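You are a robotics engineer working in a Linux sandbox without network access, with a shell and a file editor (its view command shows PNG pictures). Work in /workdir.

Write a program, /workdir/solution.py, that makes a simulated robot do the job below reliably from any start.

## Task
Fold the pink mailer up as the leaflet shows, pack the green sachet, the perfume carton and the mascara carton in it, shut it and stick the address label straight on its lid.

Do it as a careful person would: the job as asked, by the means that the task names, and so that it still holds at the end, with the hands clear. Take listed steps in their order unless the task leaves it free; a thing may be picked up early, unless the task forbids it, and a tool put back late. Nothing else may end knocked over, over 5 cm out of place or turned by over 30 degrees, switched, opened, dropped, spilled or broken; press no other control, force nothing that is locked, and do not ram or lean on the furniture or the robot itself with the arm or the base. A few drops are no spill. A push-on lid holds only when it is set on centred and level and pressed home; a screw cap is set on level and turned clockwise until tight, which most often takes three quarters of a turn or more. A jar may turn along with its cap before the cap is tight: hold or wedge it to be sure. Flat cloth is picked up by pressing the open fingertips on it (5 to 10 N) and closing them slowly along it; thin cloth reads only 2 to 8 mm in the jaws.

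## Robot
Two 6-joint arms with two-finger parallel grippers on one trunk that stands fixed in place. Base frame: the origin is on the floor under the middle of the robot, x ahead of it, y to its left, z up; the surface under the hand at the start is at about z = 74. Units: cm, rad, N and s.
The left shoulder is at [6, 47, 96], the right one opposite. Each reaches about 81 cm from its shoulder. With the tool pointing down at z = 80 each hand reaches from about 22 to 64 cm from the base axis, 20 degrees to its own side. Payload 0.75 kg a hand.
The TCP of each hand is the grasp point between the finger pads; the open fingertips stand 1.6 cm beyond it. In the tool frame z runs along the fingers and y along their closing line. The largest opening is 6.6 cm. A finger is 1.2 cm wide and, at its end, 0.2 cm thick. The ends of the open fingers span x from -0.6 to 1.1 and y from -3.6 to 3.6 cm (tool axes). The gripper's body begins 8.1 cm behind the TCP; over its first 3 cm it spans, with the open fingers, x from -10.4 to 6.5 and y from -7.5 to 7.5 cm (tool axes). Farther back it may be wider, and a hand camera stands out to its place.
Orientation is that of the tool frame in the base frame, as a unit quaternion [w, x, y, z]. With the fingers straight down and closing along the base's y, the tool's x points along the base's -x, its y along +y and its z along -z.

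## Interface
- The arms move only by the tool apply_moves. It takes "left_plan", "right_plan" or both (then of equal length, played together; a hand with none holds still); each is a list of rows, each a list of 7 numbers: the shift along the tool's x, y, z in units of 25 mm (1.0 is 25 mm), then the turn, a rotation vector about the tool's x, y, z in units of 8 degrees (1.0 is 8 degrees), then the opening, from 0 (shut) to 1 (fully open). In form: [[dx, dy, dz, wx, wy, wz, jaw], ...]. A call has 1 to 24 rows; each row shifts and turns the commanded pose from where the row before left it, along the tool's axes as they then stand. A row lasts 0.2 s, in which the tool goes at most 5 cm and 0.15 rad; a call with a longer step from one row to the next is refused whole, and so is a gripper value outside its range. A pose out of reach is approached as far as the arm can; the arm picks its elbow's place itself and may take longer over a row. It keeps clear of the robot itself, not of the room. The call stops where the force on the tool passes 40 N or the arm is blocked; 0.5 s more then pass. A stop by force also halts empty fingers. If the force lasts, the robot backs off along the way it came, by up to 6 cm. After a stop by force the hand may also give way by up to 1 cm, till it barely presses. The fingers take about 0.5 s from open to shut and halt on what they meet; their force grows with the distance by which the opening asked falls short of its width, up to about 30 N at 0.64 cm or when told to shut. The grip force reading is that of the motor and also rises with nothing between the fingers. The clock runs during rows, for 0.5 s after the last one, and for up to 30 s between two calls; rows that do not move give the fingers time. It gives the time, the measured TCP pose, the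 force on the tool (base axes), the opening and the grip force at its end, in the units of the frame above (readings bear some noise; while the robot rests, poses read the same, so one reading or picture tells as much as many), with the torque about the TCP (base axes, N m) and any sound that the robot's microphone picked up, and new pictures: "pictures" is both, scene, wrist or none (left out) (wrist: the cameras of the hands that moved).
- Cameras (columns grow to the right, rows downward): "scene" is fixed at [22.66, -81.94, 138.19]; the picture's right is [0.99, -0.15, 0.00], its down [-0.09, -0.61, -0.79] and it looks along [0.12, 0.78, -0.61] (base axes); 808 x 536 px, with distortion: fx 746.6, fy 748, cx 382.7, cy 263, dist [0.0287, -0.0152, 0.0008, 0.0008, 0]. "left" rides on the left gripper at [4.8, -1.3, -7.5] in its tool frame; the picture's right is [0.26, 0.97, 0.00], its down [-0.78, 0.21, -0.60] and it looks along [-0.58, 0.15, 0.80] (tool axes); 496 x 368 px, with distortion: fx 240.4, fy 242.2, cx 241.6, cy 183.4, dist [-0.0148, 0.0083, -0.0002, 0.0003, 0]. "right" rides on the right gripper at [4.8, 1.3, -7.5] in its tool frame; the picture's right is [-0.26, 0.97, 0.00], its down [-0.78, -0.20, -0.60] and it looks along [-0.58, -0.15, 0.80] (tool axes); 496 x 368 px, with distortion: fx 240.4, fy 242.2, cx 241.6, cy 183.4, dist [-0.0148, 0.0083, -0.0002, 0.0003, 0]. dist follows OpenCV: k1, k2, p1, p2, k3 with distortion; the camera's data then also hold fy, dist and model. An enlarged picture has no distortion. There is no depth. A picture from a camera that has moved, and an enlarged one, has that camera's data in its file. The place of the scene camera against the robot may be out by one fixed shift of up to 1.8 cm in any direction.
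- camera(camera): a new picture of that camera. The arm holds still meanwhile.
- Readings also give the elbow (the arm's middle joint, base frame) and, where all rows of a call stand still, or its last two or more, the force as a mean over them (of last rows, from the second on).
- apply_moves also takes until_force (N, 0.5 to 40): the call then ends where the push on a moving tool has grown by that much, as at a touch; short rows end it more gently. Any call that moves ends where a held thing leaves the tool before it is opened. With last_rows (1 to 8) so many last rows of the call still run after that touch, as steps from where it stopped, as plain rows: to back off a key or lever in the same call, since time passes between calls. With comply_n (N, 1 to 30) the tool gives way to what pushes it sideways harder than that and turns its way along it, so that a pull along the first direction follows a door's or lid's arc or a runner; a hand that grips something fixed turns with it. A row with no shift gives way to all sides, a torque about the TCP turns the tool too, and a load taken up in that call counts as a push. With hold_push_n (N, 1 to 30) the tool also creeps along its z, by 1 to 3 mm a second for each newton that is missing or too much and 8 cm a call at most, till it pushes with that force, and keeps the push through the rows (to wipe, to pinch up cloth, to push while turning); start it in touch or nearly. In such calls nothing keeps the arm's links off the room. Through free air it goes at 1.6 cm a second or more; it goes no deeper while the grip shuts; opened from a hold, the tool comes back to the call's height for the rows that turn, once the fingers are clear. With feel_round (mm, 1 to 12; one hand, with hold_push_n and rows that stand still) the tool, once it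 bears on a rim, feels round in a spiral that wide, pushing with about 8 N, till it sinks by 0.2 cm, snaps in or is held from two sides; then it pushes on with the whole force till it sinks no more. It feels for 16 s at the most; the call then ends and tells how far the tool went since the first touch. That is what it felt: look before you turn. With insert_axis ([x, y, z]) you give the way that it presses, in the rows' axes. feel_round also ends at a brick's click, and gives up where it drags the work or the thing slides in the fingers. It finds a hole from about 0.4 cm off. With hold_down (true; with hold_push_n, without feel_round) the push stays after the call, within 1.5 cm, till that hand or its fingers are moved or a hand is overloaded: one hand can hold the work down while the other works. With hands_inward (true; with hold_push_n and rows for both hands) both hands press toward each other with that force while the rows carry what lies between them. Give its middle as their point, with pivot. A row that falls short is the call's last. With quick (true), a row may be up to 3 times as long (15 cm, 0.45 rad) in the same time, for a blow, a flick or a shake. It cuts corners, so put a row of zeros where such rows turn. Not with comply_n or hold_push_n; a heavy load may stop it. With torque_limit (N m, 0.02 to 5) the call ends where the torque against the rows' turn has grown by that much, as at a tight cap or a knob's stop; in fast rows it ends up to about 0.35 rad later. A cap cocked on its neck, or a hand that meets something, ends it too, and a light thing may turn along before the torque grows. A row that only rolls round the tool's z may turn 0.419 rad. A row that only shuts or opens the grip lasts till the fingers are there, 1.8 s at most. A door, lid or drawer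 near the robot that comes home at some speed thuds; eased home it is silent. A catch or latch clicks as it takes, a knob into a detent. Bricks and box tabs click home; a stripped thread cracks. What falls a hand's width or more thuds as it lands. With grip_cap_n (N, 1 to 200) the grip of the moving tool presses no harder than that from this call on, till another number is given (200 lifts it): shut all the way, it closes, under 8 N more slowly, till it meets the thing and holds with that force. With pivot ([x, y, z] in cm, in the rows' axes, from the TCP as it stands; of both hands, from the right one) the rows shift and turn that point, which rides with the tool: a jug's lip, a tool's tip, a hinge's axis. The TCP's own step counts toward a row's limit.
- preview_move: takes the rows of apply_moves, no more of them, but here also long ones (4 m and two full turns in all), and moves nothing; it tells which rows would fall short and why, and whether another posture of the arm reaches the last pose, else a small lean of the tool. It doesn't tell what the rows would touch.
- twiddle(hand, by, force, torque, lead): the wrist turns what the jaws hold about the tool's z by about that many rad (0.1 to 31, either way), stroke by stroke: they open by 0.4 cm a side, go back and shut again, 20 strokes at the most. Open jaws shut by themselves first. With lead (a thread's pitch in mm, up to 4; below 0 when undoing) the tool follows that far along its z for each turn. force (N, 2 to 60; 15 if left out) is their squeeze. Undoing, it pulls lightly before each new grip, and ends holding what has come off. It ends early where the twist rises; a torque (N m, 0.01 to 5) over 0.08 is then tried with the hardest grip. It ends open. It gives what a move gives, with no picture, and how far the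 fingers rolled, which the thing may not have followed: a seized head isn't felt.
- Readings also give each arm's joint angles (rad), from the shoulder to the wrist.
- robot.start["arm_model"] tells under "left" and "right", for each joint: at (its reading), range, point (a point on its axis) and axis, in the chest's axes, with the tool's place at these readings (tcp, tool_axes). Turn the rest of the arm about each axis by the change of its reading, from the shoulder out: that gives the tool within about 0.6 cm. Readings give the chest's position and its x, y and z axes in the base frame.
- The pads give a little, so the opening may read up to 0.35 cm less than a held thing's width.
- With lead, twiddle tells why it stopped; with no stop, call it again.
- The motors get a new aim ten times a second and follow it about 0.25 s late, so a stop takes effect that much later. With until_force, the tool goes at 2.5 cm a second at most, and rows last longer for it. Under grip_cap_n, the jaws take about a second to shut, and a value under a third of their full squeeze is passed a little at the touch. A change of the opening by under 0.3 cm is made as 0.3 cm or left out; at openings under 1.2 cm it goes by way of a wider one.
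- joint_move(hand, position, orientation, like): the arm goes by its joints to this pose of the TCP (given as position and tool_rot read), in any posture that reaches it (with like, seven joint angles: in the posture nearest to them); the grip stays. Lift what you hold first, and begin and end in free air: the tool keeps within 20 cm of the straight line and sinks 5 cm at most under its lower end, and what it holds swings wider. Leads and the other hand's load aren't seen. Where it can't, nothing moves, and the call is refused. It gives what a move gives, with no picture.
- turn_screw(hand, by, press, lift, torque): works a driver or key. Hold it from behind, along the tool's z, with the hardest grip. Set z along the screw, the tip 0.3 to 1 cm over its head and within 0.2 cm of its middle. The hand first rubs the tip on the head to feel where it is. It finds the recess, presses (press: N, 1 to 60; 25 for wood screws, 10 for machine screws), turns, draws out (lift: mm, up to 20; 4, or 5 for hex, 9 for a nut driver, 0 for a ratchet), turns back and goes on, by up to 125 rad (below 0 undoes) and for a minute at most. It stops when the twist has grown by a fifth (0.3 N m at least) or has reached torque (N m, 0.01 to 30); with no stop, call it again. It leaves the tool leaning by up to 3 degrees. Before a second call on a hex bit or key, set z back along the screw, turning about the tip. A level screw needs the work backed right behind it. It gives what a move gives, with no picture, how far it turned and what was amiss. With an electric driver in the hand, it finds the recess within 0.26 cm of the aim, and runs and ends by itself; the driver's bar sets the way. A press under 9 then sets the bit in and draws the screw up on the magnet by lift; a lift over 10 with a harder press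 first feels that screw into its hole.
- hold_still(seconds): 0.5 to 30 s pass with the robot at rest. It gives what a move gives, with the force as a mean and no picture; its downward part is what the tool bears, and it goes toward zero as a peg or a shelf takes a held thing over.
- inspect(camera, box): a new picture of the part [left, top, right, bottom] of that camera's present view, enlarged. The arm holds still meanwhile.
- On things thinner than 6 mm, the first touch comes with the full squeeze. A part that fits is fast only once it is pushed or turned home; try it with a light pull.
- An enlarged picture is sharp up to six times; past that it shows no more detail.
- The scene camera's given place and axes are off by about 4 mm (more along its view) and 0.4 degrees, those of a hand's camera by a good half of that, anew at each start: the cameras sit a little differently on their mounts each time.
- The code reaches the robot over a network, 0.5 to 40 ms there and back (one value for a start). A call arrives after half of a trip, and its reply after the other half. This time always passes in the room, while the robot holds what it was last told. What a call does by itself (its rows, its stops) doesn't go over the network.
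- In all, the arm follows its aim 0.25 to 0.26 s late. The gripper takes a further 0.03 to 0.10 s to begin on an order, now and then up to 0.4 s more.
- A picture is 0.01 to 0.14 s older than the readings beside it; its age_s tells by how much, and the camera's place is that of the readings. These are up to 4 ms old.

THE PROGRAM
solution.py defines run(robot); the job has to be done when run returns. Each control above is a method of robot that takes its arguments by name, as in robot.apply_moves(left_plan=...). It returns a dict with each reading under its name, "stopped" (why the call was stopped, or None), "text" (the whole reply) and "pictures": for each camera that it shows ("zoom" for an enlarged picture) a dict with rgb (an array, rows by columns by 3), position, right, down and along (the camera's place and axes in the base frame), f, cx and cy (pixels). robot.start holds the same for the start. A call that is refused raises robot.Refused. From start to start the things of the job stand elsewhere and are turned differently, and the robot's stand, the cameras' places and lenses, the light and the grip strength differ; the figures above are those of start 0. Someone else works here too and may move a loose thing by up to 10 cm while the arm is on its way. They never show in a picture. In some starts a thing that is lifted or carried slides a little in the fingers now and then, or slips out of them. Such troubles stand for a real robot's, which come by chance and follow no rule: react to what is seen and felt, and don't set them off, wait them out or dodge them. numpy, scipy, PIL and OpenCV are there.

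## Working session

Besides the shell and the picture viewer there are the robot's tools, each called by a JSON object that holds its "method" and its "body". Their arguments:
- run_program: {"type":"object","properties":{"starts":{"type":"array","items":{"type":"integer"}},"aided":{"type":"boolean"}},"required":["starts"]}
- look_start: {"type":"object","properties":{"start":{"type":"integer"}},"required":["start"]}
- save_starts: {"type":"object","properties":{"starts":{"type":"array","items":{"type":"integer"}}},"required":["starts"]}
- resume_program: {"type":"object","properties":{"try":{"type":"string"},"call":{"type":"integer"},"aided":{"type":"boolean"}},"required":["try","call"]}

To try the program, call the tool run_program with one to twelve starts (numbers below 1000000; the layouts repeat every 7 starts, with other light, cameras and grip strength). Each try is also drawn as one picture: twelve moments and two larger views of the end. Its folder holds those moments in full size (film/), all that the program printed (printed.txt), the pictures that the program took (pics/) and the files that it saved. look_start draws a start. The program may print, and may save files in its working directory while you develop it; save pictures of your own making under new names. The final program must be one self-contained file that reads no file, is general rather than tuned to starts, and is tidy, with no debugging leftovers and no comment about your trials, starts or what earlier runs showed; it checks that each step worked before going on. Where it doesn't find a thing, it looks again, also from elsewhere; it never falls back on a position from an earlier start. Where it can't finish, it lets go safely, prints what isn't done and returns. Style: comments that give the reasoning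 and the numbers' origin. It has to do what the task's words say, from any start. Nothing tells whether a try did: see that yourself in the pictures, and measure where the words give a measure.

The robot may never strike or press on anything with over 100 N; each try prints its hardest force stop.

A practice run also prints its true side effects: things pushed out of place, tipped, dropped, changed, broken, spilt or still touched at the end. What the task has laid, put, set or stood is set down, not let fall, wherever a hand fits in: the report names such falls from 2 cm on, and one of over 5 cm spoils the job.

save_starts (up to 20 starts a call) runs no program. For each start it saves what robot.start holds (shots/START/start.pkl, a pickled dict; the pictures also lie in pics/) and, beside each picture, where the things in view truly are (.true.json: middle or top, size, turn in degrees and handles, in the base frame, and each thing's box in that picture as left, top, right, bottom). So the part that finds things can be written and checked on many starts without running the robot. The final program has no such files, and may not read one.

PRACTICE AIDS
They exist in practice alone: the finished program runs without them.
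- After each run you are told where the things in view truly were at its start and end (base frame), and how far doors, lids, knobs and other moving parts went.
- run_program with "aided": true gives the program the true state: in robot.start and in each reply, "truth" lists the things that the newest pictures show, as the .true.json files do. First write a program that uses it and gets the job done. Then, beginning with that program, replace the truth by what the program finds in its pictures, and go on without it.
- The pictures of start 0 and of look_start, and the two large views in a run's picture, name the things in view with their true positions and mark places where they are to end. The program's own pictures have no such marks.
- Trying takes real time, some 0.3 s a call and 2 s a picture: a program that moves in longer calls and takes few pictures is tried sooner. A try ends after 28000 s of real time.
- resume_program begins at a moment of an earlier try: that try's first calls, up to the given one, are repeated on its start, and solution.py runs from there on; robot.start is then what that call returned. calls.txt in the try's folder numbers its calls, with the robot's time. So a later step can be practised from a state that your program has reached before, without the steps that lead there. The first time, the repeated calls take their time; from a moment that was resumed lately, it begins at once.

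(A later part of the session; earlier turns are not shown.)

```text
truly, at the end (base frame, cm): address label middle [36.9, 1.5, 80.4], turned -104.0 degrees; pink mailer left wall top middle [39.3, 11.6, 80.5], turned to 83.3 degrees (shut 90.0, open 0.0); label feeder middle [43.4, 36.3, 77.7], turned -116.0 degrees; pink mailer right wall top middle [34.6, -5.8, 80.5], turned to 80.2 degrees (shut 90.0, open 0.0); pink mailer left outer wall middle [39.4, 12.0, 77.3], turned to 89.6 degrees (shut 90.0, open 0.0); pink mailer left inner wall middle [39.2, 11.3, 77.4], turned to 96.0 degrees (shut 90.0, open 0.0); pink mailer left lid wing middle [39.1, 10.3, 78.0], turned to 102.8 degrees (shut 90.0, open 0.0); pink mailer right outer wall middle [34.6, -6.1, 77.3], turned to 89.6 degrees (shut 90.0, open 0.0); pink mailer right inner wall middle [34.7, -5.4, 77.5], turned to 99.0 degrees (shut 90.0, open 0.0); pink mailer right lid wing middle [35.1, -4.5, 78.0], turned to 103.1 degrees (shut 90.0, open 0.0); pink mailer lid middle [37.0, 2.9, 80.2], turned to 91.5 degrees (shut 90.0, open 0.0); sample block middle [42.6, -33.3, 75.2], turned -103.0 degrees; pink mailer front wall middle [31.5, 4.4, 77.3], turned to 89.4 degrees (shut 90.0, open 0.0); pink mailer tuck flap middle [31.8, 4.3, 77.2], turned to 88.1 degrees (shut 90.0, open 0.0); pink mailer back wall middle [42.4, 1.5, 77.3], turned to 90.9 degrees (shut 90.0, open 0.0)
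truly, parts that move: pink mailer left outer wall turns from 90 (shut) to 0 (open) degrees: -0 at the start, -0.1 to 90.4 on the way, 89.6 at the end; pink mailer left wall top turns from 90 (shut) to 0 (open) degrees: 0 at the start, -0.6 to 92.2 on the way, 83.3 at the end; pink mailer left front ear turns from 90 (shut) to 0 (open) degrees: -0 at the start, -32 to 156.7 on the way, 89.5 at the end; pink mailer left inner wall turns from 90 (shut) to 0 (open) degrees: 0 at the start, -0.1 to 109 on the way, 96 at the end; pink mailer left back ear turns from 90 (shut) to 0 (open) degrees: 0 at the start, -25 to 156 on the way, 89.5 at the end; pink mailer right inner wall turns from 90 (shut) to 0 (open) degrees: 0 at the start, 0 to 110.1 on the way, 99 at the end; pink mailer front wall turns from 90 (shut) to 0 (open) degrees: 0 at the start, 0 to 148.1 on the way, 89.4 at the end; pink mailer back wall turns from 90 (shut) to 0 (open) degrees: -0 at the start, -0 to 138.8 on the way, 90.9 at the end
done: find the blank
done: raise the front and back walls
done: fold the ears in
done: lock the right side wall
done: lock the left side wall
done: pack the green sachet
done: pack the perfume carton
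done: pack the mascara carton
done: shut the mailer
the label lies at u, v = 0.3, -1.3 cm on the lid, turned by 1 degrees
done: stick the label on

start 207: the program ran to its end; ended at 266 s after 88 calls; force stops 1, the hardest at 40 N; side effects: none; picture: runs/071_start207/film.png
truly, at the start (base frame, cm): pink mailer middle [35.2, 2.4, 74.1], turned -67.0 degrees; green sachet middle [48.5, -32.4, 78.4], turned -75.0 degrees; pink mailer inside top [35.6, 2.5, 74.3], turned -67.0 degrees; perfume carton middle [41.2, -34.3, 77.2], turned -73.0 degrees; mascara carton middle [33.9, -36.2, 77.2], turned -67.0 degrees; address label middle [34.3, 39.5, 81.5], turned -99.0 degrees; sample block middle [40.7, -34.5, 75.2], turned -75.0 degrees; pink mailer back wall middle [43.3, 5.9, 74.1], turned to -0.0 degrees (shut 90.0, open 0.0); pink mailer left outer wall middle [30.3, 13.8, 74.1], turned to -0.0 degrees (shut 90.0, open 0.0); pink mailer front wall middle [27.2, -1.1, 74.1], turned to 0.0 degrees (shut 90.0, open 0.0); pink mailer left back ear middle [38.6, 16.4, 74.1], turned to 0.0 degrees (shut 90.0, open 0.0); pink mailer left front ear middle [22.7, 9.5, 74.1], turned to -0.0 degrees (shut 90.0, open 0.0); pink mailer left wall top middle [28.9, 17.0, 74.1], turned to 0.0 degrees (shut 90.0, open 0.0); pink mailer right outer wall middle [40.2, -9.1, 74.1], turned to -0.0 degrees (shut 90.0, open 0.0); pink mailer right back ear middle [47.8, -4.7, 74.1], turned to 0.0 degrees (shut 90.0, open 0.0); pink mailer left inner wall middle [27.5, 20.2, 74.1], turned to 0.0 degrees (shut 90.0, open 0.0)
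truly, at the end (base frame, cm): pink mailer middle [38.0, 4.0, 74.1], turned -94.0 degrees; green sachet middle [48.5, -32.4, 78.4], turned -75.0 degrees; pink mailer inside top [38.4, 4.0, 74.3], turned -94.0 degrees; perfume carton middle [41.2, -34.3, 77.2], turned -73.0 degrees; mascara carton middle [33.9, -36.2, 77.2], turned -67.0 degrees; address label middle [34.3, 39.5, 81.5], turned -99.0 degrees; pink mailer left lid wing middle [48.0, 13.8, 85.4], turned to 13.4 degrees (shut 90.0, open 0.0); pink mailer left inner wall middle [39.4, 23.4, 74.2], turned to -0.1 degrees (shut 90.0, open 0.0); pink mailer left wall top middle [39.2, 19.9, 74.2], turned to 0.3 degrees (shut 90.0, open 0.0); pink mailer left front ear middle [34.7, 13.3, 77.7], turned to 87.9 degrees (shut 90.0, open 0.0); label feeder middle [38.3, 38.9, 77.7], turned -99.0 degrees; pink mailer left back ear middle [43.0, 12.7, 77.8], turned to 87.9 degrees (shut 90.0, open 0.0); pink mailer left outer wall middle [38.9, 16.5, 74.2], turned to 0.0 degrees (shut 90.0, open 0.0); pink mailer right inner wall middle [36.6, -15.4, 74.2], turned to -0.1 degrees (shut 90.0, open 0.0); pink mailer right lid wing middle [47.0, -7.2, 85.3], turned to 0.2 degrees (shut 90.0, open 0.0); pink mailer right wall top middle [36.8, -11.9, 74.2], turned to 0.1 degrees (shut 90.0, open 0.0)
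truly, parts that move: pink mailer back wall turns from 90 (shut) to 0 (open) degrees: -0 at the start, -0 to 127.4 on the way, 70 at the end; pink mailer left outer wall turns from 90 (shut) to 0 (open) degrees: -0 at the start, -0 to 4.1 on the way, 0 at the end; pink mailer front wall turns from 90 (shut) to 0 (open) degrees: 0 at the start, 0 to 145.5 on the way, 75 at the end; pink mailer left back ear turns from 90 (shut) to 0 (open) degrees: 0 at the start, -27.5 to 153.9 on the way, 87.9 at the end; pink mailer left front ear turns from 90 (shut) to 0 (open) degrees: -0 at the start, -24.9 to 156.5 on the way, 87.9 at the end; pink mailer left wall top turns from 90 (shut) to 0 (open) degrees: 0 at the start, 0 to 1.2 on the way, 0.3 at the end; pink mailer right outer wall turns from 90 (shut) to 0 (open) degrees: -0 at the start, -0 to 0.3 on the way, 0.1 at the end; pink mailer right back ear turns from 90 (shut) to 0 (open) degrees: 0 at the start, -11 to 159 on the way, 91.3 at the end
done: find the blank
done: raise the front and back walls
trouble with the right ears: a pose was out of reach
trouble with the right ears: stopped in row 4 (left hand): the force on the tool passed its limit at 40 N (the readings are from after the stop); the commanded pose is now the measured one
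trouble with the right ears: a pose was out of reach
gave up: the right ears
not done: fold the ears in; lock the right side wall; lock the left side wall; pack the green sachet; pack the perfume carton; pack the mascara carton; shut the mailer; stick the label on

start 208: the program ran to its end; ended at 715 s after 258 calls; force stops 0; side effects: none; picture: runs/071_start208/film.png
truly, at the start (base frame, cm): pink mailer middle [36.6, 3.9, 74.1], turned -123.0 degrees; green sachet middle [45.9, -33.4, 78.4], turned -95.0 degrees; pink mailer inside top [36.9, 3.7, 74.3], turned -123.0 degrees; perfume carton middle [38.5, -32.7, 77.2], turned -92.0 degrees; mascara carton middle [31.0, -32.0, 77.2], turned -86.0 degrees; address label middle [43.8, 37.4, 81.5], turned -104.0 degrees; pink mailer front wall middle [29.2, 8.6, 74.1], turned to 0.0 degrees (shut 90.0, open 0.0); sample block middle [38.0, -32.7, 75.2], turned -95.0 degrees; pink mailer left front ear middle [35.5, 18.2, 74.1], turned to -0.0 degrees (shut 90.0, open 0.0); pink mailer left outer wall middle [43.3, 14.4, 74.1], turned to -0.0 degrees (shut 90.0, open 0.0); pink mailer back wall middle [44.0, -0.9, 74.1], turned to -0.0 degrees (shut 90.0, open 0.0); pink mailer left wall top middle [45.2, 17.3, 74.1], turned to 0.0 degrees (shut 90.0, open 0.0); pink mailer right lid wing middle [45.7, -14.4, 74.1], turned to 0.0 degrees (shut 90.0, open 0.0); pink mailer right outer wall middle [29.9, -6.7, 74.1], turned to -0.0 degrees (shut 90.0, open 0.0); pink mailer left back ear middle [50.1, 8.9, 74.1], turned to 0.0 degrees (shut 90.0, open 0.0); pink mailer right back ear middle [37.7, -10.5, 74.1], turned to 0.0 degrees (shut 90.0, open 0.0)
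truly, at the end (base frame, cm): address label middle [37.2, 2.1, 80.4], turned -104.0 degrees; pink mailer left wall top middle [39.1, 12.1, 80.5], turned to 81.9 degrees (shut 90.0, open 0.0); pink mailer right wall top middle [34.5, -5.3, 80.5], turned to 82.1 degrees (shut 90.0, open 0.0); label feeder middle [47.8, 36.3, 77.7], turned -104.0 degrees; pink mailer left outer wall middle [39.1, 12.4, 77.3], turned to 89.6 degrees (shut 90.0, open 0.0); pink mailer left inner wall middle [39.0, 11.7, 77.4], turned to 97.3 degrees (shut 90.0, open 0.0); pink mailer left lid wing middle [38.8, 10.8, 78.0], turned to 102.8 degrees (shut 90.0, open 0.0); pink mailer right outer wall middle [34.4, -5.7, 77.3], turned to 89.6 degrees (shut 90.0, open 0.0); pink mailer right inner wall middle [34.6, -5.0, 77.4], turned to 97.2 degrees (shut 90.0, open 0.0); pink mailer right lid wing middle [34.9, -4.1, 78.0], turned to 103.1 degrees (shut 90.0, open 0.0); sample block middle [37.8, -32.7, 75.2], turned -95.0 degrees; pink mailer lid middle [36.8, 3.4, 80.2], turned to 91.5 degrees (shut 90.0, open 0.0); pink mailer front wall middle [31.3, 4.8, 77.3], turned to 89.4 degrees (shut 90.0, open 0.0); pink mailer back wall middle [42.2, 2.0, 77.3], turned to 90.9 degrees (shut 90.0, open 0.0)
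truly, parts that move: pink mailer front wall turns from 90 (shut) to 0 (open) degrees: 0 at the start, 0 to 146.3 on the way, 89.4 at the end; pink mailer left front ear turns from 90 (shut) to 0 (open) degrees: -0 at the start, -27.2 to 157.8 on the way, 89.5 at the end; pink mailer left outer wall turns from 90 (shut) to 0 (open) degrees: -0 at the start, -0.1 to 90.4 on the way, 89.6 at the end; pink mailer back wall turns from 90 (shut) to 0 (open) degrees: -0 at the start, -0 to 130.3 on the way, 90.9 at the end; pink mailer left wall top turns from 90 (shut) to 0 (open) degrees: 0 at the start, -1.2 to 92.4 on the way, 81.9 at the end; pink mailer right lid wing turns from 90 (shut) to 0 (open) degrees: 0 at the start, 0 to 172 on the way, 103.1 at the end; pink mailer right outer wall turns from 90 (shut) to 0 (open) degrees: -0 at the start, -0.1 to 90.6 on the way, 89.6 at the end; pink mailer left back ear turns from 90 (shut) to 0 (open) degrees: 0 at the start, -26 to 153.4 on the way, 89.5 at the end
done: find the blank
done: raise the front and back walls
done: fold the ears in
done: lock the right side wall
done: lock the left side wall
done: pack the green sachet
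done: pack the perfume carton
done: pack the mascara carton
done: shut the mailer
the label lies at u, v = 0.6, -1.2 cm on the lid, turned by 0 degrees
done: stick the label on

start 209: the program ran to its end; ended at 723 s after 257 calls; force stops 0; side effects: none; picture: runs/071_start209/film.png
truly, at the start (base frame, cm): pink mailer middle [35.6, 2.8, 74.1], turned -103.0 degrees; green sachet middle [46.9, -32.9, 78.4], turned -79.0 degrees; pink mailer inside top [36.0, 2.7, 74.3], turned -103.0 degrees; perfume carton middle [39.6, -34.4, 77.2], turned -76.0 degrees; mascara carton middle [32.2, -35.8, 77.2], turned -70.0 degrees; address label middle [35.5, 40.6, 81.5], turned -120.0 degrees; sample block middle [39.1, -34.5, 75.2], turned -79.0 degrees; pink mailer right inner wall middle [31.2, -16.1, 74.1], turned to 0.0 degrees (shut 90.0, open 0.0); pink mailer right wall top middle [32.0, -12.7, 74.1], turned to 0.0 degrees (shut 90.0, open 0.0); pink mailer right back ear middle [41.5, -10.3, 74.1], turned to 0.0 degrees (shut 90.0, open 0.0); pink mailer right outer wall middle [32.8, -9.3, 74.1], turned to -0.0 degrees (shut 90.0, open 0.0); pink mailer right lid wing middle [50.3, -11.3, 74.1], turned to 0.0 degrees (shut 90.0, open 0.0); pink mailer front wall middle [27.0, 4.8, 74.1], turned to 0.0 degrees (shut 90.0, open 0.0); pink mailer right front ear middle [24.6, -6.4, 74.1], turned to -0.0 degrees (shut 90.0, open 0.0); pink mailer left front ear middle [29.7, 16.0, 74.1], turned to -0.0 degrees (shut 90.0, open 0.0); pink mailer left outer wall middle [38.3, 15.0, 74.1], turned to -0.0 degrees (shut 90.0, open 0.0)
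truly, at the end (base frame, cm): address label middle [36.2, 2.0, 80.4], turned -105.0 degrees; pink mailer left wall top middle [38.5, 12.4, 80.5], turned to 83.2 degrees (shut 90.0, open 0.0); pink mailer right wall top middle [34.0, -5.1, 80.5], turned to 81.4 degrees (shut 90.0, open 0.0); label feeder middle [39.0, 38.6, 77.7], turned -120.0 degrees; pink mailer left outer wall middle [38.5, 12.7, 77.3], turned to 89.6 degrees (shut 90.0, open 0.0); pink mailer left inner wall middle [38.4, 12.0, 77.4], turned to 96.1 degrees (shut 90.0, open 0.0); pink mailer left lid wing middle [38.3, 11.1, 78.0], turned to 102.7 degrees (shut 90.0, open 0.0); pink mailer right outer wall middle [33.9, -5.4, 77.3], turned to 89.6 degrees (shut 90.0, open 0.0); pink mailer right inner wall middle [34.1, -4.7, 77.5], turned to 97.9 degrees (shut 90.0, open 0.0); pink mailer right lid wing middle [34.5, -3.8, 78.0], turned to 103.1 degrees (shut 90.0, open 0.0); pink mailer lid middle [36.3, 3.7, 80.2], turned to 91.5 degrees (shut 90.0, open 0.0); sample block middle [39.0, -34.5, 75.2], turned -79.0 degrees; pink mailer front wall middle [30.7, 5.1, 77.3], turned to 89.4 degrees (shut 90.0, open 0.0); pink mailer tuck flap middle [31.0, 5.0, 77.2], turned to 88.1 degrees (shut 90.0, open 0.0); pink mailer back wall middle [41.7, 2.3, 77.3], turned to 90.9 degrees (shut 90.0, open 0.0)
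truly, parts that move: pink mailer right inner wall turns from 90 (shut) to 0 (open) degrees: 0 at the start, -0.1 to 107.5 on the way, 97.9 at the end; pink mailer right wall top turns from 90 (shut) to 0 (open) degrees: 0 at the start, 0 to 93.4 on the way, 81.4 at the end; pink mailer right back ear turns from 90 (shut) to 0 (open) degrees: 0 at the start, -11.2 to 157.8 on the way, 89.5 at the end; pink mailer right outer wall turns from 90 (shut) to 0 (open) degrees: -0 at the start, -0.1 to 90.6 on the way, 89.6 at the end; pink mailer right lid wing turns from 90 (shut) to 0 (open) degrees: 0 at the start, 0 to 172 on the way, 103.1 at the end; pink mailer front wall turns from 90 (shut) to 0 (open) degrees: 0 at the start, 0 to 145.7 on the way, 89.4 at the end; pink mailer right front ear turns from 90 (shut) to 0 (open) degrees: -0 at the start, -25.6 to 157.2 on the way, 89.5 at the end; pink mailer left front ear turns from 90 (shut) to 0 (open) degrees: -0 at the start, -25.6 to 160.9 on the way, 89.5 at the end
done: find the blank
done: raise the front and back walls
done: fold the ears in
done: lock the right side wall
done: lock the left side wall
done: pack the green sachet
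done: pack the perfume carton
done: pack the mascara carton
done: shut the mailer
the label lies at u, v = 0.3, -1.5 cm on the lid, turned by -1 degrees
done: stick the label on

start 210: the program ran to its end; ended at 810 s after 282 calls; force stops 1, the hardest at 40 N; side effects: none; picture: runs/071_start210/film.png
truly, at the start (base frame, cm): pink mailer middle [34.6, -5.7, 74.1], turned -59.0 degrees; green sachet middle [45.7, -35.1, 78.4], turned -89.0 degrees; pink mailer inside top [35.0, -5.5, 74.3], turned -59.0 degrees; perfume carton middle [38.2, -35.3, 77.2], turned -86.0 degrees; mascara carton middle [30.7, -35.4, 77.2], turned -80.0 degrees; address label middle [35.7, 37.3, 81.5], turned -73.0 degrees; sample block middle [37.7, -35.3, 75.2], turned -89.0 degrees; pink mailer back wall middle [42.2, -1.2, 74.1], turned to -0.0 degrees (shut 90.0, open 0.0); pink mailer left back ear middle [36.2, 8.6, 74.1], turned to 0.0 degrees (shut 90.0, open 0.0); pink mailer left outer wall middle [28.2, 5.1, 74.1], turned to -0.0 degrees (shut 90.0, open 0.0); pink mailer left wall top middle [26.4, 8.0, 74.1], turned to 0.0 degrees (shut 90.0, open 0.0); pink mailer front wall middle [27.1, -10.2, 74.1], turned to 0.0 degrees (shut 90.0, open 0.0); pink mailer left front ear middle [21.3, -0.3, 74.1], turned to -0.0 degrees (shut 90.0, open 0.0); pink mailer left lid wing middle [44.2, 12.3, 74.1], turned to 0.0 degrees (shut 90.0, open 0.0); pink mailer lid middle [49.6, 3.3, 74.1], turned to -0.0 degrees (shut 90.0, open 0.0); pink mailer left inner wall middle [24.7, 11.0, 74.1], turned to 0.0 degrees (shut 90.0, open 0.0)
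truly, at the end (base frame, cm): address label middle [37.4, 2.4, 80.4], turned -105.0 degrees; pink mailer left wall top middle [39.0, 12.4, 80.5], turned to 82.8 degrees (shut 90.0, open 0.0); pink mailer right wall top middle [34.3, -5.0, 80.5], turned to 82.0 degrees (shut 90.0, open 0.0); label feeder middle [39.6, 38.5, 77.7], turned -73.0 degrees; pink mailer left outer wall middle [39.1, 12.7, 77.3], turned to 89.6 degrees (shut 90.0, open 0.0); pink mailer left inner wall middle [38.9, 12.0, 77.4], turned to 96.5 degrees (shut 90.0, open 0.0); pink mailer left lid wing middle [38.8, 11.1, 78.0], turned to 102.8 degrees (shut 90.0, open 0.0); pink mailer right outer wall middle [34.2, -5.3, 77.3], turned to 89.6 degrees (shut 90.0, open 0.0); pink mailer right inner wall middle [34.4, -4.7, 77.4], turned to 97.3 degrees (shut 90.0, open 0.0); pink mailer right lid wing middle [34.8, -3.8, 78.0], turned to 103.1 degrees (shut 90.0, open 0.0); pink mailer lid middle [36.7, 3.7, 80.2], turned to 91.5 degrees (shut 90.0, open 0.0); sample block middle [37.6, -35.3, 75.2], turned -89.0 degrees; pink mailer front wall middle [31.2, 5.2, 77.3], turned to 89.4 degrees (shut 90.0, open 0.0); pink mailer tuck flap middle [31.5, 5.1, 77.2], turned to 88.1 degrees (shut 90.0, open 0.0); pink mailer back wall middle [42.1, 2.2, 77.3], turned to 90.9 degrees (shut 90.0, open 0.0); mailer leaflet middle [78.8, 6.8, 87.3], turned -80.0 degrees
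truly, parts that move: pink mailer back wall turns from 90 (shut) to 0 (open) degrees: -0 at the start, -0.1 to 148.8 on the way, 90.9 at the end; pink mailer left back ear turns from 90 (shut) to 0 (open) degrees: 0 at the start, -29.3 to 153 on the way, 89.5 at the end; pink mailer left outer wall turns from 90 (shut) to 0 (open) degrees: -0 at the start, -0.1 to 90.4 on the way, 89.6 at the end; pink mailer left wall top turns from 90 (shut) to 0 (open) degrees: 0 at the start, 0 to 96.6 on the way, 82.8 at the end; pink mailer front wall turns from 90 (shut) to 0 (open) degrees: 0 at the start, 0 to 145.4 on the way, 89.4 at the end; pink mailer left front ear turns from 90 (shut) to 0 (open) degrees: -0 at the start, -24.5 to 159.6 on the way, 89.5 at the end; pink mailer left lid wing turns from 90 (shut) to 0 (open) degrees: 0 at the start, -2.4 to 172 on the way, 102.8 at the end; pink mailer lid turns from 90 (shut) to 0 (open) degrees: -0 at the start, -5.7 to 91.5 on the way, 91.5 at the end
done: find the blank
prying the front panel again: stopped in row 6 (right hand): the force on the tool passed its limit at 40 N (the readings are from after the stop); the commanded pose is now the measured one
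done: raise the front and back walls
done: fold the ears in
done: lock the right side wall
done: lock the left side wall
done: pack the green sachet
done: pack the perfume carton
done: pack the mascara carton
done: shut the mailer
the label lies at u, v = 0.9, -1.0 cm on the lid, turned by 0 degrees
done: stick the label on
```

View /workdir/runs/071_start201/film.png

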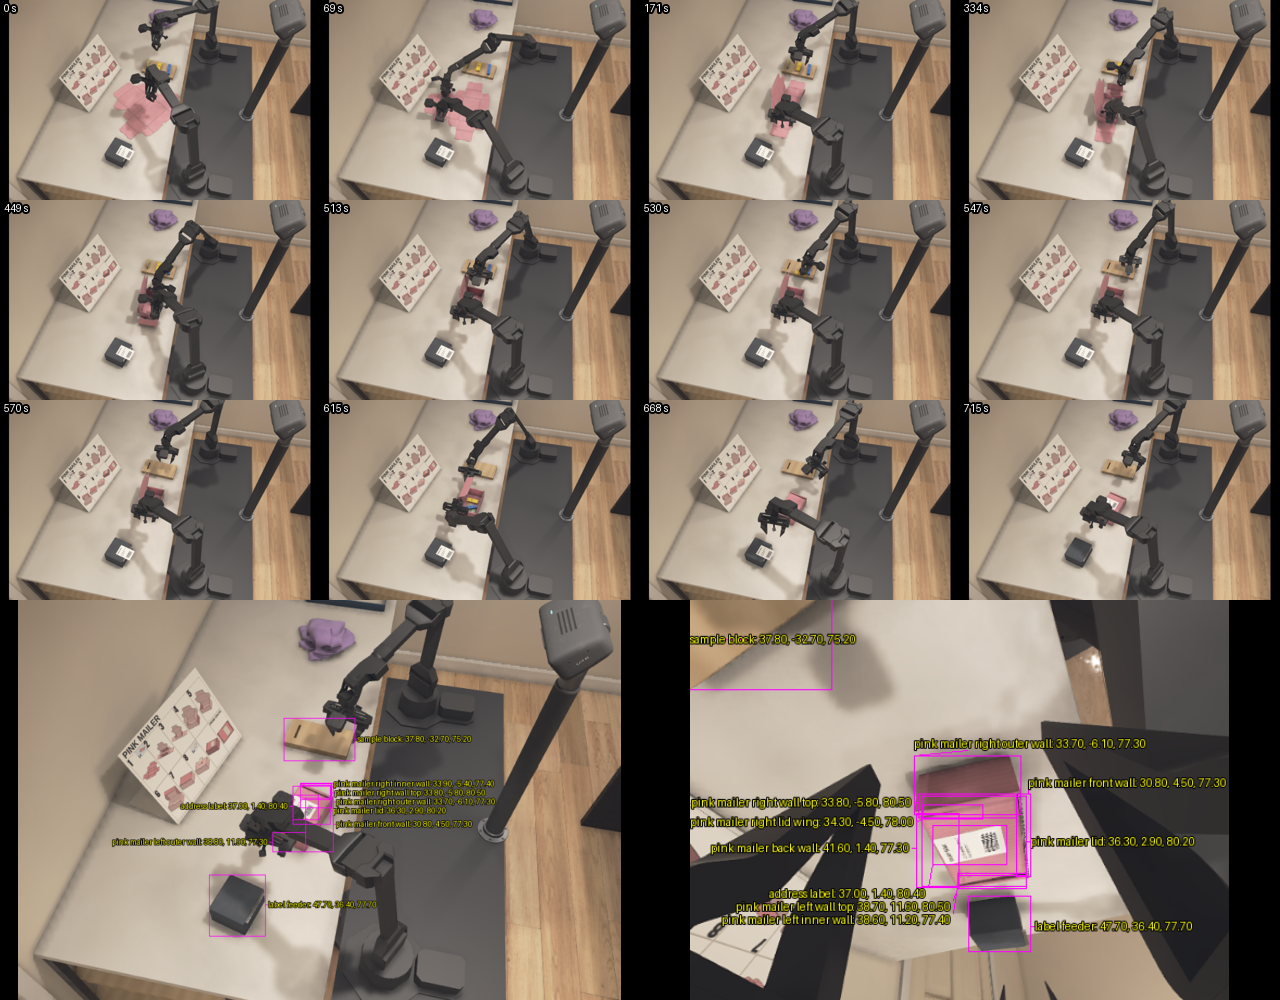

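```bash
cd /workdir/runs/071_start207; ls; ls pics | wc -l; cat calls.txt | cut -c1-220 | sed -n 35,95p
```

```text
calls.txt
film
film.png
pics
printed.txt
solution.py
162
35 113.5 s apply_moves
36 114.8 s apply_moves
37 115.7 s apply_moves
38 122.2 s hold_still
39 125.2 s apply_moves
40 131.0 s apply_moves
41 133.7 s apply_moves
42 140.1 s apply_moves
43 144.4 s apply_moves
44 149.1 s apply_moves
45 151.8 s apply_moves
46 153.3 s apply_moves
47 155.4 s apply_moves
48 157.6 s apply_moves
49 159.1 s apply_moves
50 165.6 s hold_still
51 170.9 s apply_moves
52 172.7 s apply_moves
53 177.5 s apply_moves
54 181.6 s apply_moves
55 183.0 s apply_moves
56 184.1 s apply_moves
57 185.2 s apply_moves
58 186.3 s apply_moves
59 190.8 s hold_still
60 192.6 s apply_moves
61 194.9 s apply_moves
62 196.0 s apply_moves
63 197.1 s apply_moves
64 198.3 s apply_moves
65 199.4 s apply_moves
66 200.1 s apply_moves
67 204.6 s hold_still
68 206.3 s apply_moves
69 211.3 s apply_moves
70 216.3 s apply_moves
71 220.6 s apply_moves
72 221.8 s apply_moves
73 223.4 s apply_moves
74 224.6 s apply_moves
75 225.7 s apply_moves
76 230.2 s hold_still
77 231.9 s apply_moves
78 233.5 s apply_moves
79 235.4 s apply_moves
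80 239.9 s apply_moves
81 244.7 s apply_moves
82 246.2 s apply_moves
83 248.3 s apply_moves
84 252.6 s apply_moves
85 257.1 s apply_moves
86 259.9 s apply_moves
87 261.9 s apply_moves
88 266.5 s apply_moves
```

```bash
cd /workdir/dev; cat p5_rig.py p5b_park.py
```

```text
# ---------------------------------------------------------------- Moving the hands

class Blocked(Exception):
    """A move was stopped or missed its aim; the step can be tried again."""


class Unfinished(Exception):
    """A step of the job could not be done."""


# A waypoint in the base frame: the place midway between the fingertips, the tool's axes, the opening,
# the push wanted on the surroundings (N), and the most the tips may travel in a row on the way there.
Way = namedtuple("Way", "tip R jaw push step")


class Rig:
    """Moves the true fingertips along waypoints, through the estimated errors of the arms."""

    def __init__(self, robot):
        self.robot, self.last, self.belief, self.clicks = robot, robot.start, Belief(), 0
        self.white = {name: table_colour(picture) for name, picture in robot.start["pictures"].items()}
        self.fingers, self.empty_grip = True, 0.0       # both are the left hand's, measured by calibrate()
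        self.command = {hand: read_pose(self.last, hand) for hand in HANDS}
        self.jaw = dict.fromkeys(HANDS, 1.0)
        self.q, self.lag, self.way, self.rows = {}, {}, {}, {}
        self.drop_plans()

    def drop_plans(self):
        """Forget what is queued; the next waypoints start from where the hands are."""
        for hand in HANDS:
            self.q[hand], self.lag[hand], self.rows[hand] = read_joints(self.last, hand), np.zeros(6), []
            self.way[hand] = Way(*self.pose(hand), self.jaw[hand], np.zeros(3), 1)

    def pose(self, hand):
        """Where the fingertips truly are, and the tool's axes."""
        p, R = true_chain(hand, read_joints(self.last, hand), self.belief.x)[:2]
        return p + R @ TIP, R

    def frame(self):
        """Origin and axes of the mailer's frame."""
        x, y, yaw = self.belief.x[:3]
        return vec(x, y, TABLE), rz(yaw)

    def folds(self, hand):
        """The fold angles in degrees, those of the side panels being the ones on this hand's side."""
        return {name.replace(hand + " ", ""): deg(self.belief.x[5 + i]) for i, name in enumerate(NAMES) if i}

    def width(self, hand):
        return self.last[hand + "_grip_width"]

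    def expect(self, hand, **folds):
        for name, angle in folds.items():
            self.belief.expect(panel_index(hand, name.replace("_", " ")), rad(angle))

    def settle(self, hand, **folds):
        for name, angle in folds.items():
            self.belief.settle(panel_index(hand, name.replace("_", " ")), rad(angle))

    def expect_pose(self, pose):
        self.belief.x[:3] = pose

    def at(self, hand, place, lean, jaw, finger=0, push=(0, 0, 0), step=4.0, frame=None):
        """A waypoint in the mailer's frame, mirrored so that one description serves both hands.

        place and push are (toward the lid, toward this hand's side, up from the table). lean is
        (azimuth, tilt, roll) as for tool(), the azimuth counted from the lid's direction toward the
        other hand's side. finger 1 or -1 puts that finger's tip at the place; with roll 90, finger 1
        is the lower one."""
        origin, B = frame or self.frame()
        s = SIDE[hand]
        mirror = np.diag([1, s, 1])
        R = B @ mirror @ (tool(*lean) if isinstance(lean, tuple) else lean) @ mirror
        tip = origin + B @ (vec(*place) * (1, s, 1)) - R[:, 1] * s * finger * HALF_OPEN * jaw
        return Way(tip, R, jaw, B @ (vec(*push) * (1, s, 1)), step)

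    def motor_angles(self, hand, tip, R):
        """The joint readings at which the true fingertips are at this pose."""
        e = self.belief.x[ARM[hand]]
        B, S = rotv(e[9:12]), SHOULDER[hand]
        for _ in range(3):      # where a wrist joint ends on its stop, the lean gives way and the tips keep their place
            q = joints(hand, S + (tip - R @ TIP - S - e[6:9]) @ B, B.T @ R) - e[:6]
            past = (abs(q) > 2.6) & (q * self.q[hand] < -5)     # just past a stop: stay there rather than spin round
            q = np.clip(q - 2 * np.pi * np.sign(q) * past, LOWEST, HIGHEST)
            p, R = true_chain(hand, q, self.belief.x)[:2]
            miss = norm(p + R @ TIP - tip)
            if miss < 0.05:
                break
        if miss > 3:
            self.drop_plans()
            raise Blocked(f"the {hand} hand cannot reach {tip.round(1)}")
        return q

    def add_row(self, hand, tip, R, jaw, push):
        """Friction leaves each joint behind its command by LAG, and a push bends it by torque / STIFFNESS,
        so the command leads by as much."""
        q = self.motor_angles(hand, tip, R)
        self.lag[hand] = np.clip(self.lag[hand] + 2 * (q - self.q[hand]), -LAG, LAG)
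        self.q[hand] = q
        points, axes = chain(hand, q)[2:]
        bent = q + self.lag[hand] - SAG + np.cross(axes, (tip - points) / 100) @ push / STIFFNESS
        goal = chain(hand, np.clip(bent, LOWEST, HIGHEST))[:2]
        self.rows[hand].append((*goal, float(jaw)))

    def queue(self, hand, path):
        """The tips go in straight lines. The tool turns as the joints would, which keeps the wrist in its range."""
        for b in path:
            a = self.way[hand]
            start, end = self.motor_angles(hand, a.tip, a.R), self.motor_angles(hand, b.tip, b.R)

            def axes(t):
                return true_chain(hand, start + (end - start) * t, self.belief.x)[1]

            turn = max(6 * norm(logr(axes(t / 6).T @ axes((t + 1) / 6))) for t in range(6))
            # A row turns the tool by a little less than the 0.15 rad allowed, a joint by 0.25 rad, and adds 8 N at most.
            needs = norm(b.tip - a.tip) / b.step, turn / 0.135, abs(end - start).max() / 0.25, norm(b.push - a.push) / 8
            count = int(max(needs) - 1e-6) + 1
            for t in np.arange(1, count + 1) / count:
                tip, jaw, push = (u + (v - u) * t for u, v in ((a.tip, b.tip), (a.jaw, b.jaw), (a.push, b.push)))
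                self.add_row(hand, tip, axes(t), np.clip(jaw, 0, 1), push)
            self.way[hand] = b

    def plan(self, ways):
        """Queue {hand: waypoints}; the hands set out together, after all that was queued before."""
        for hand, path in ways.items():
            self.queue(hand, path)
        self.pause(0)

    def pause(self, rows):
        """Let each hand wait for the other, and then both for so many rows of 0.2 s."""
        length = max(map(len, self.rows.values())) + rows
        for hand, queued in self.rows.items():
            queued += [queued[-1] if queued else (*self.command[hand], float(self.way[hand].jaw))] * (length - len(queued))

    def call(self, name, **arguments):
        """Call the robot, keep its readings and count the clicks that it heard."""
        reply = getattr(self.robot, name)(**arguments)
        self.last = {**self.last, "pictures": {}, **reply}
        self.clicks += sum(line.count("click") for line in reply["text"].splitlines() if line.startswith("heard"))
        return reply

    def steps_to(self, goals):
        """Rows that take both commanded poses to these, split so that none passes 5 cm or 0.15 rad."""
        moves = {hand: (goals[hand][0] - p, logr(A.T @ goals[hand][1])) for hand, (p, A) in self.command.items()}
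        parts = int(max(max(norm(shift) / 4.9, norm(turn) / 0.148) for shift, turn in moves.values())) + 1
        # Rows count in 2.5 cm and 8 degrees, along the tool's axes as they then stand.
        return [{hand: [*map(float, shift @ self.command[hand][1] @ rotv(turn * i / parts) / 2.5 / parts),
                        *map(float, deg(turn) / 8 / parts), goals[hand][2]]
                 for hand, (shift, turn) in moves.items()} for i in range(parts)]

    def play(self, pictures=None, chunk=24, carrying=False, insist=False, **options):
        """Send the queued rows in calls of chunk rows; half a second passes after each, in which the arms catch up.

        A stop raises Blocked. Card that slides between the fingers while it is being folded is no mishap, but a
        good that does so is (carrying). With insist the rows also go on after two stops by force."""
        self.pause(1 if pictures else 0)        # a picture is up to 0.14 s older than its readings
        todo = [dict(zip(HANDS, goals)) for goals in zip(*(self.rows[hand] for hand in HANDS))]
        self.rows, stops = {hand: [] for hand in HANDS}, 0
        while todo:
            rows, done, before = [], [], self.command
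            for goals in todo:
                more = self.steps_to(goals)
                if rows and len(rows) + len(more) > chunk:
                    break
                rows += more
                done.append(len(rows))
                self.command = {hand: goals[hand][:2] for hand in HANDS}
            if pictures and len(done) == len(todo):
                options["pictures"] = pictures
            try:
                plans = {hand + "_plan": [row[hand] for row in rows] for hand in HANDS}
                reply = self.call("apply_moves", **plans, **options)
            except self.robot.Refused as refusal:
                self.command = before
                self.drop_plans()
                raise Blocked(str(refusal))
            trouble = reply["stopped"] or ("out of reach" in reply["text"] and "a pose was out of reach")
            stop = re.search(r"stopped in row (\d+)", reply["text"])
            last = min(int(stop[1]), len(rows)) if stop else len(rows)
            self.jaw = {hand: rows[max(last - 1, 0)][hand][6] for hand in HANDS}
            if trouble:
                # After a stop the robot takes the measured poses as the commanded ones.
                self.command = {hand: read_pose(self.last, hand) for hand in HANDS}
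                done, stops = [n for n in done if n < last], stops + 1
                if carrying or stops > 4 or not ("left the tool" in trouble or insist and stops < 3):
                    self.drop_plans()
                    raise Blocked(trouble)
            todo = todo[len(done):]

    def views(self):
        """The newest pictures by camera, each aimed as the estimate has it."""
        views = {name: View(picture, self.white[name], *((name, read_joints(self.last, name)) if name in HANDS else ()))
                 for name, picture in self.last["pictures"].items()}
        for view in views.values():
            aim(view, self.belief.x)
        return views

    def glance(self, **options):
        """Finish the queued moves and take pictures."""
        self.play("both", **options)
        return self.views()

    def look(self, **options):
        """Finish the queued moves and bring the estimate of the mailer up to date."""
        self.belief.track(list(self.glance(**options).values()))


# Place and lean from which each hand's camera sees the whole box, clear of the open lid and of the goods;
# the second pair looks from further forward, for what the first does not show.
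OUTLOOKS = (((-2, 23, 17), (90, 8, 0)), ((-7, 18, 19), (70, 0, 0)))
# Postures that differ in every wrist joint, so that each joint's offset shows by itself.
CALIBRATION_POSES = (((4, 13, 16), (90, 15, 90)), ((4, 12, 14), (90, 60, 170)), ((2, 14, 15), (90, 8, 0)))


def rise(rig, hand, height):
    """Waypoints that let a push off gently and then lift the hand."""
    way = rig.way[hand]
    return [way._replace(tip=way.tip + UP * z, push=np.zeros(3), step=step) for z, step in ((1, 1), (height, 3))]


def park(rig, place=OUTLOOKS[0][0], lean=OUTLOOKS[0][1]):
    """Lift both hands over the 6.5 cm walls, take them out past the lid's wings before they turn, and look."""
    origin, axes = rig.frame()
    for hand in HANDS:
        u, v, z = (rig.way[hand].tip - origin) @ axes * (1, SIDE[hand], 1)
        if z < 9 or rig.way[hand].push.any():
            rig.queue(hand, rise(rig, hand, max(10 - z, 1)))
        if v < 17:
            clear = rig.at(hand, (u + 0.5 * (place[0] - u) * (u < 5), 17, max(z, 13)), lean, 1)
            rig.queue(hand, [rig.way[hand]._replace(tip=clear.tip, step=4)])
        rig.queue(hand, [rig.at(hand, place, lean, 1)])
    rig.look()


def back_off(rig, upward):
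    """After a stop: ease the grips and draw the fingers back along their own length, or else straight up."""
    for hand in HANDS:
        way = rig.way[hand]._replace(jaw=min(1, (rig.width(hand) + 2) / (2 * HALF_OPEN)), push=np.zeros(3))
        away = way._replace(tip=way.tip + UP + (4 * UP if upward else -5 * way.R[:, 2]), step=1.5)
        rig.queue(hand, [way, way, way, away])      # the three still rows give the fingers time
    rig.play(grip_cap_n=200)


def withdraw(rig, blocked=False):
    """Park and look, also after a stop. A fold that was worked on and does not show calls for a second outlook."""
    for stops in range(blocked, 5):
        try:
            if stops:
                back_off(rig, upward=stops % 2 == 0)
            park(rig)
            if rig.belief.unseen():
                park(rig, *OUTLOOKS[1])
            return
        except Blocked as stop:
            print("stopped while withdrawing:", stop)
    raise Unfinished("the hands could not be taken clear")


def achieve(rig, goal, done, *steps, tries=3):
    """Do the steps, each from the parked hands, until done() confirms the goal in a fresh look."""
    for _ in range(tries):
        try:
            for step in steps:
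                step(rig)
                withdraw(rig)
        except Blocked as stop:
            print(f"trouble with {goal}: {stop}")
            withdraw(rig, blocked=True)
        if done():
            return
    raise Unfinished(goal)


def calibrate(rig):
    """Find the flat blank. Its known outline, seen in several postures, gives the errors of arms and cameras."""
    belief, views = rig.belief, rig.views()
    for hand in HANDS:
        belief.sight_fingers(views[hand])
    for spread in (14, 26, None):       # if the blank does not show, look from over the table, and from wider apart
        views = list(views.values())
        for view in views:
            aim(view, belief.x)
        shapes = [(outline, 1) for outline in OUTLINE]
        area, belief.x[:3] = best_match(views, [view.evidence for view in views], 2 * HALF, shapes)
        if area > 500:      # half of the blank's area, seen by one camera
            break
        if spread is None:
            raise Unfinished("finding the mailer")
        rig.plan({hand: [rig.at(hand, (38, spread, 24), (90, 0, 0), 1, frame=(TABLE * UP, np.eye(3)))] for hand in HANDS})
        views = rig.glance()
    # The hands' cameras start out up to 9 degrees from where they are read, so they are turned onto the blank first.
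    turns = [belief.swivel(view, 9 if view.hand else 2) for view in views]
    belief.x, belief.cov = belief.fit(views, None, turns, (1.5, 1.2, 1, 0.8, 0.6, 0.4, 0.3, 0.2, 0.2))
    for place, lean in CALIBRATION_POSES:
        rig.plan({hand: [rig.at(hand, place, lean, 1, frame=(rig.frame()[0], np.eye(3)))] for hand in HANDS})
        views = rig.glance()
        rig.fingers &= views["left"].robot > 0      # what is black in every posture is the hand's own fingers
        views = list(views.values())
        belief.x, belief.cov = belief.fit(views, None, [belief.swivel(view, 4) for view in views])
    rig.fingers = cv2.dilate(rig.fingers.astype(np.uint8), np.ones((9, 9), np.uint8)) > 0
    # The grip's strength varies, so the force of the empty jaws is taken now, to feel the label by later.
    rig.plan({"left": [rig.way["left"]._replace(jaw=0)]})
    rig.pause(4)
    rig.play()
    rig.empty_grip = rig.last["left_gripper_force"]
```

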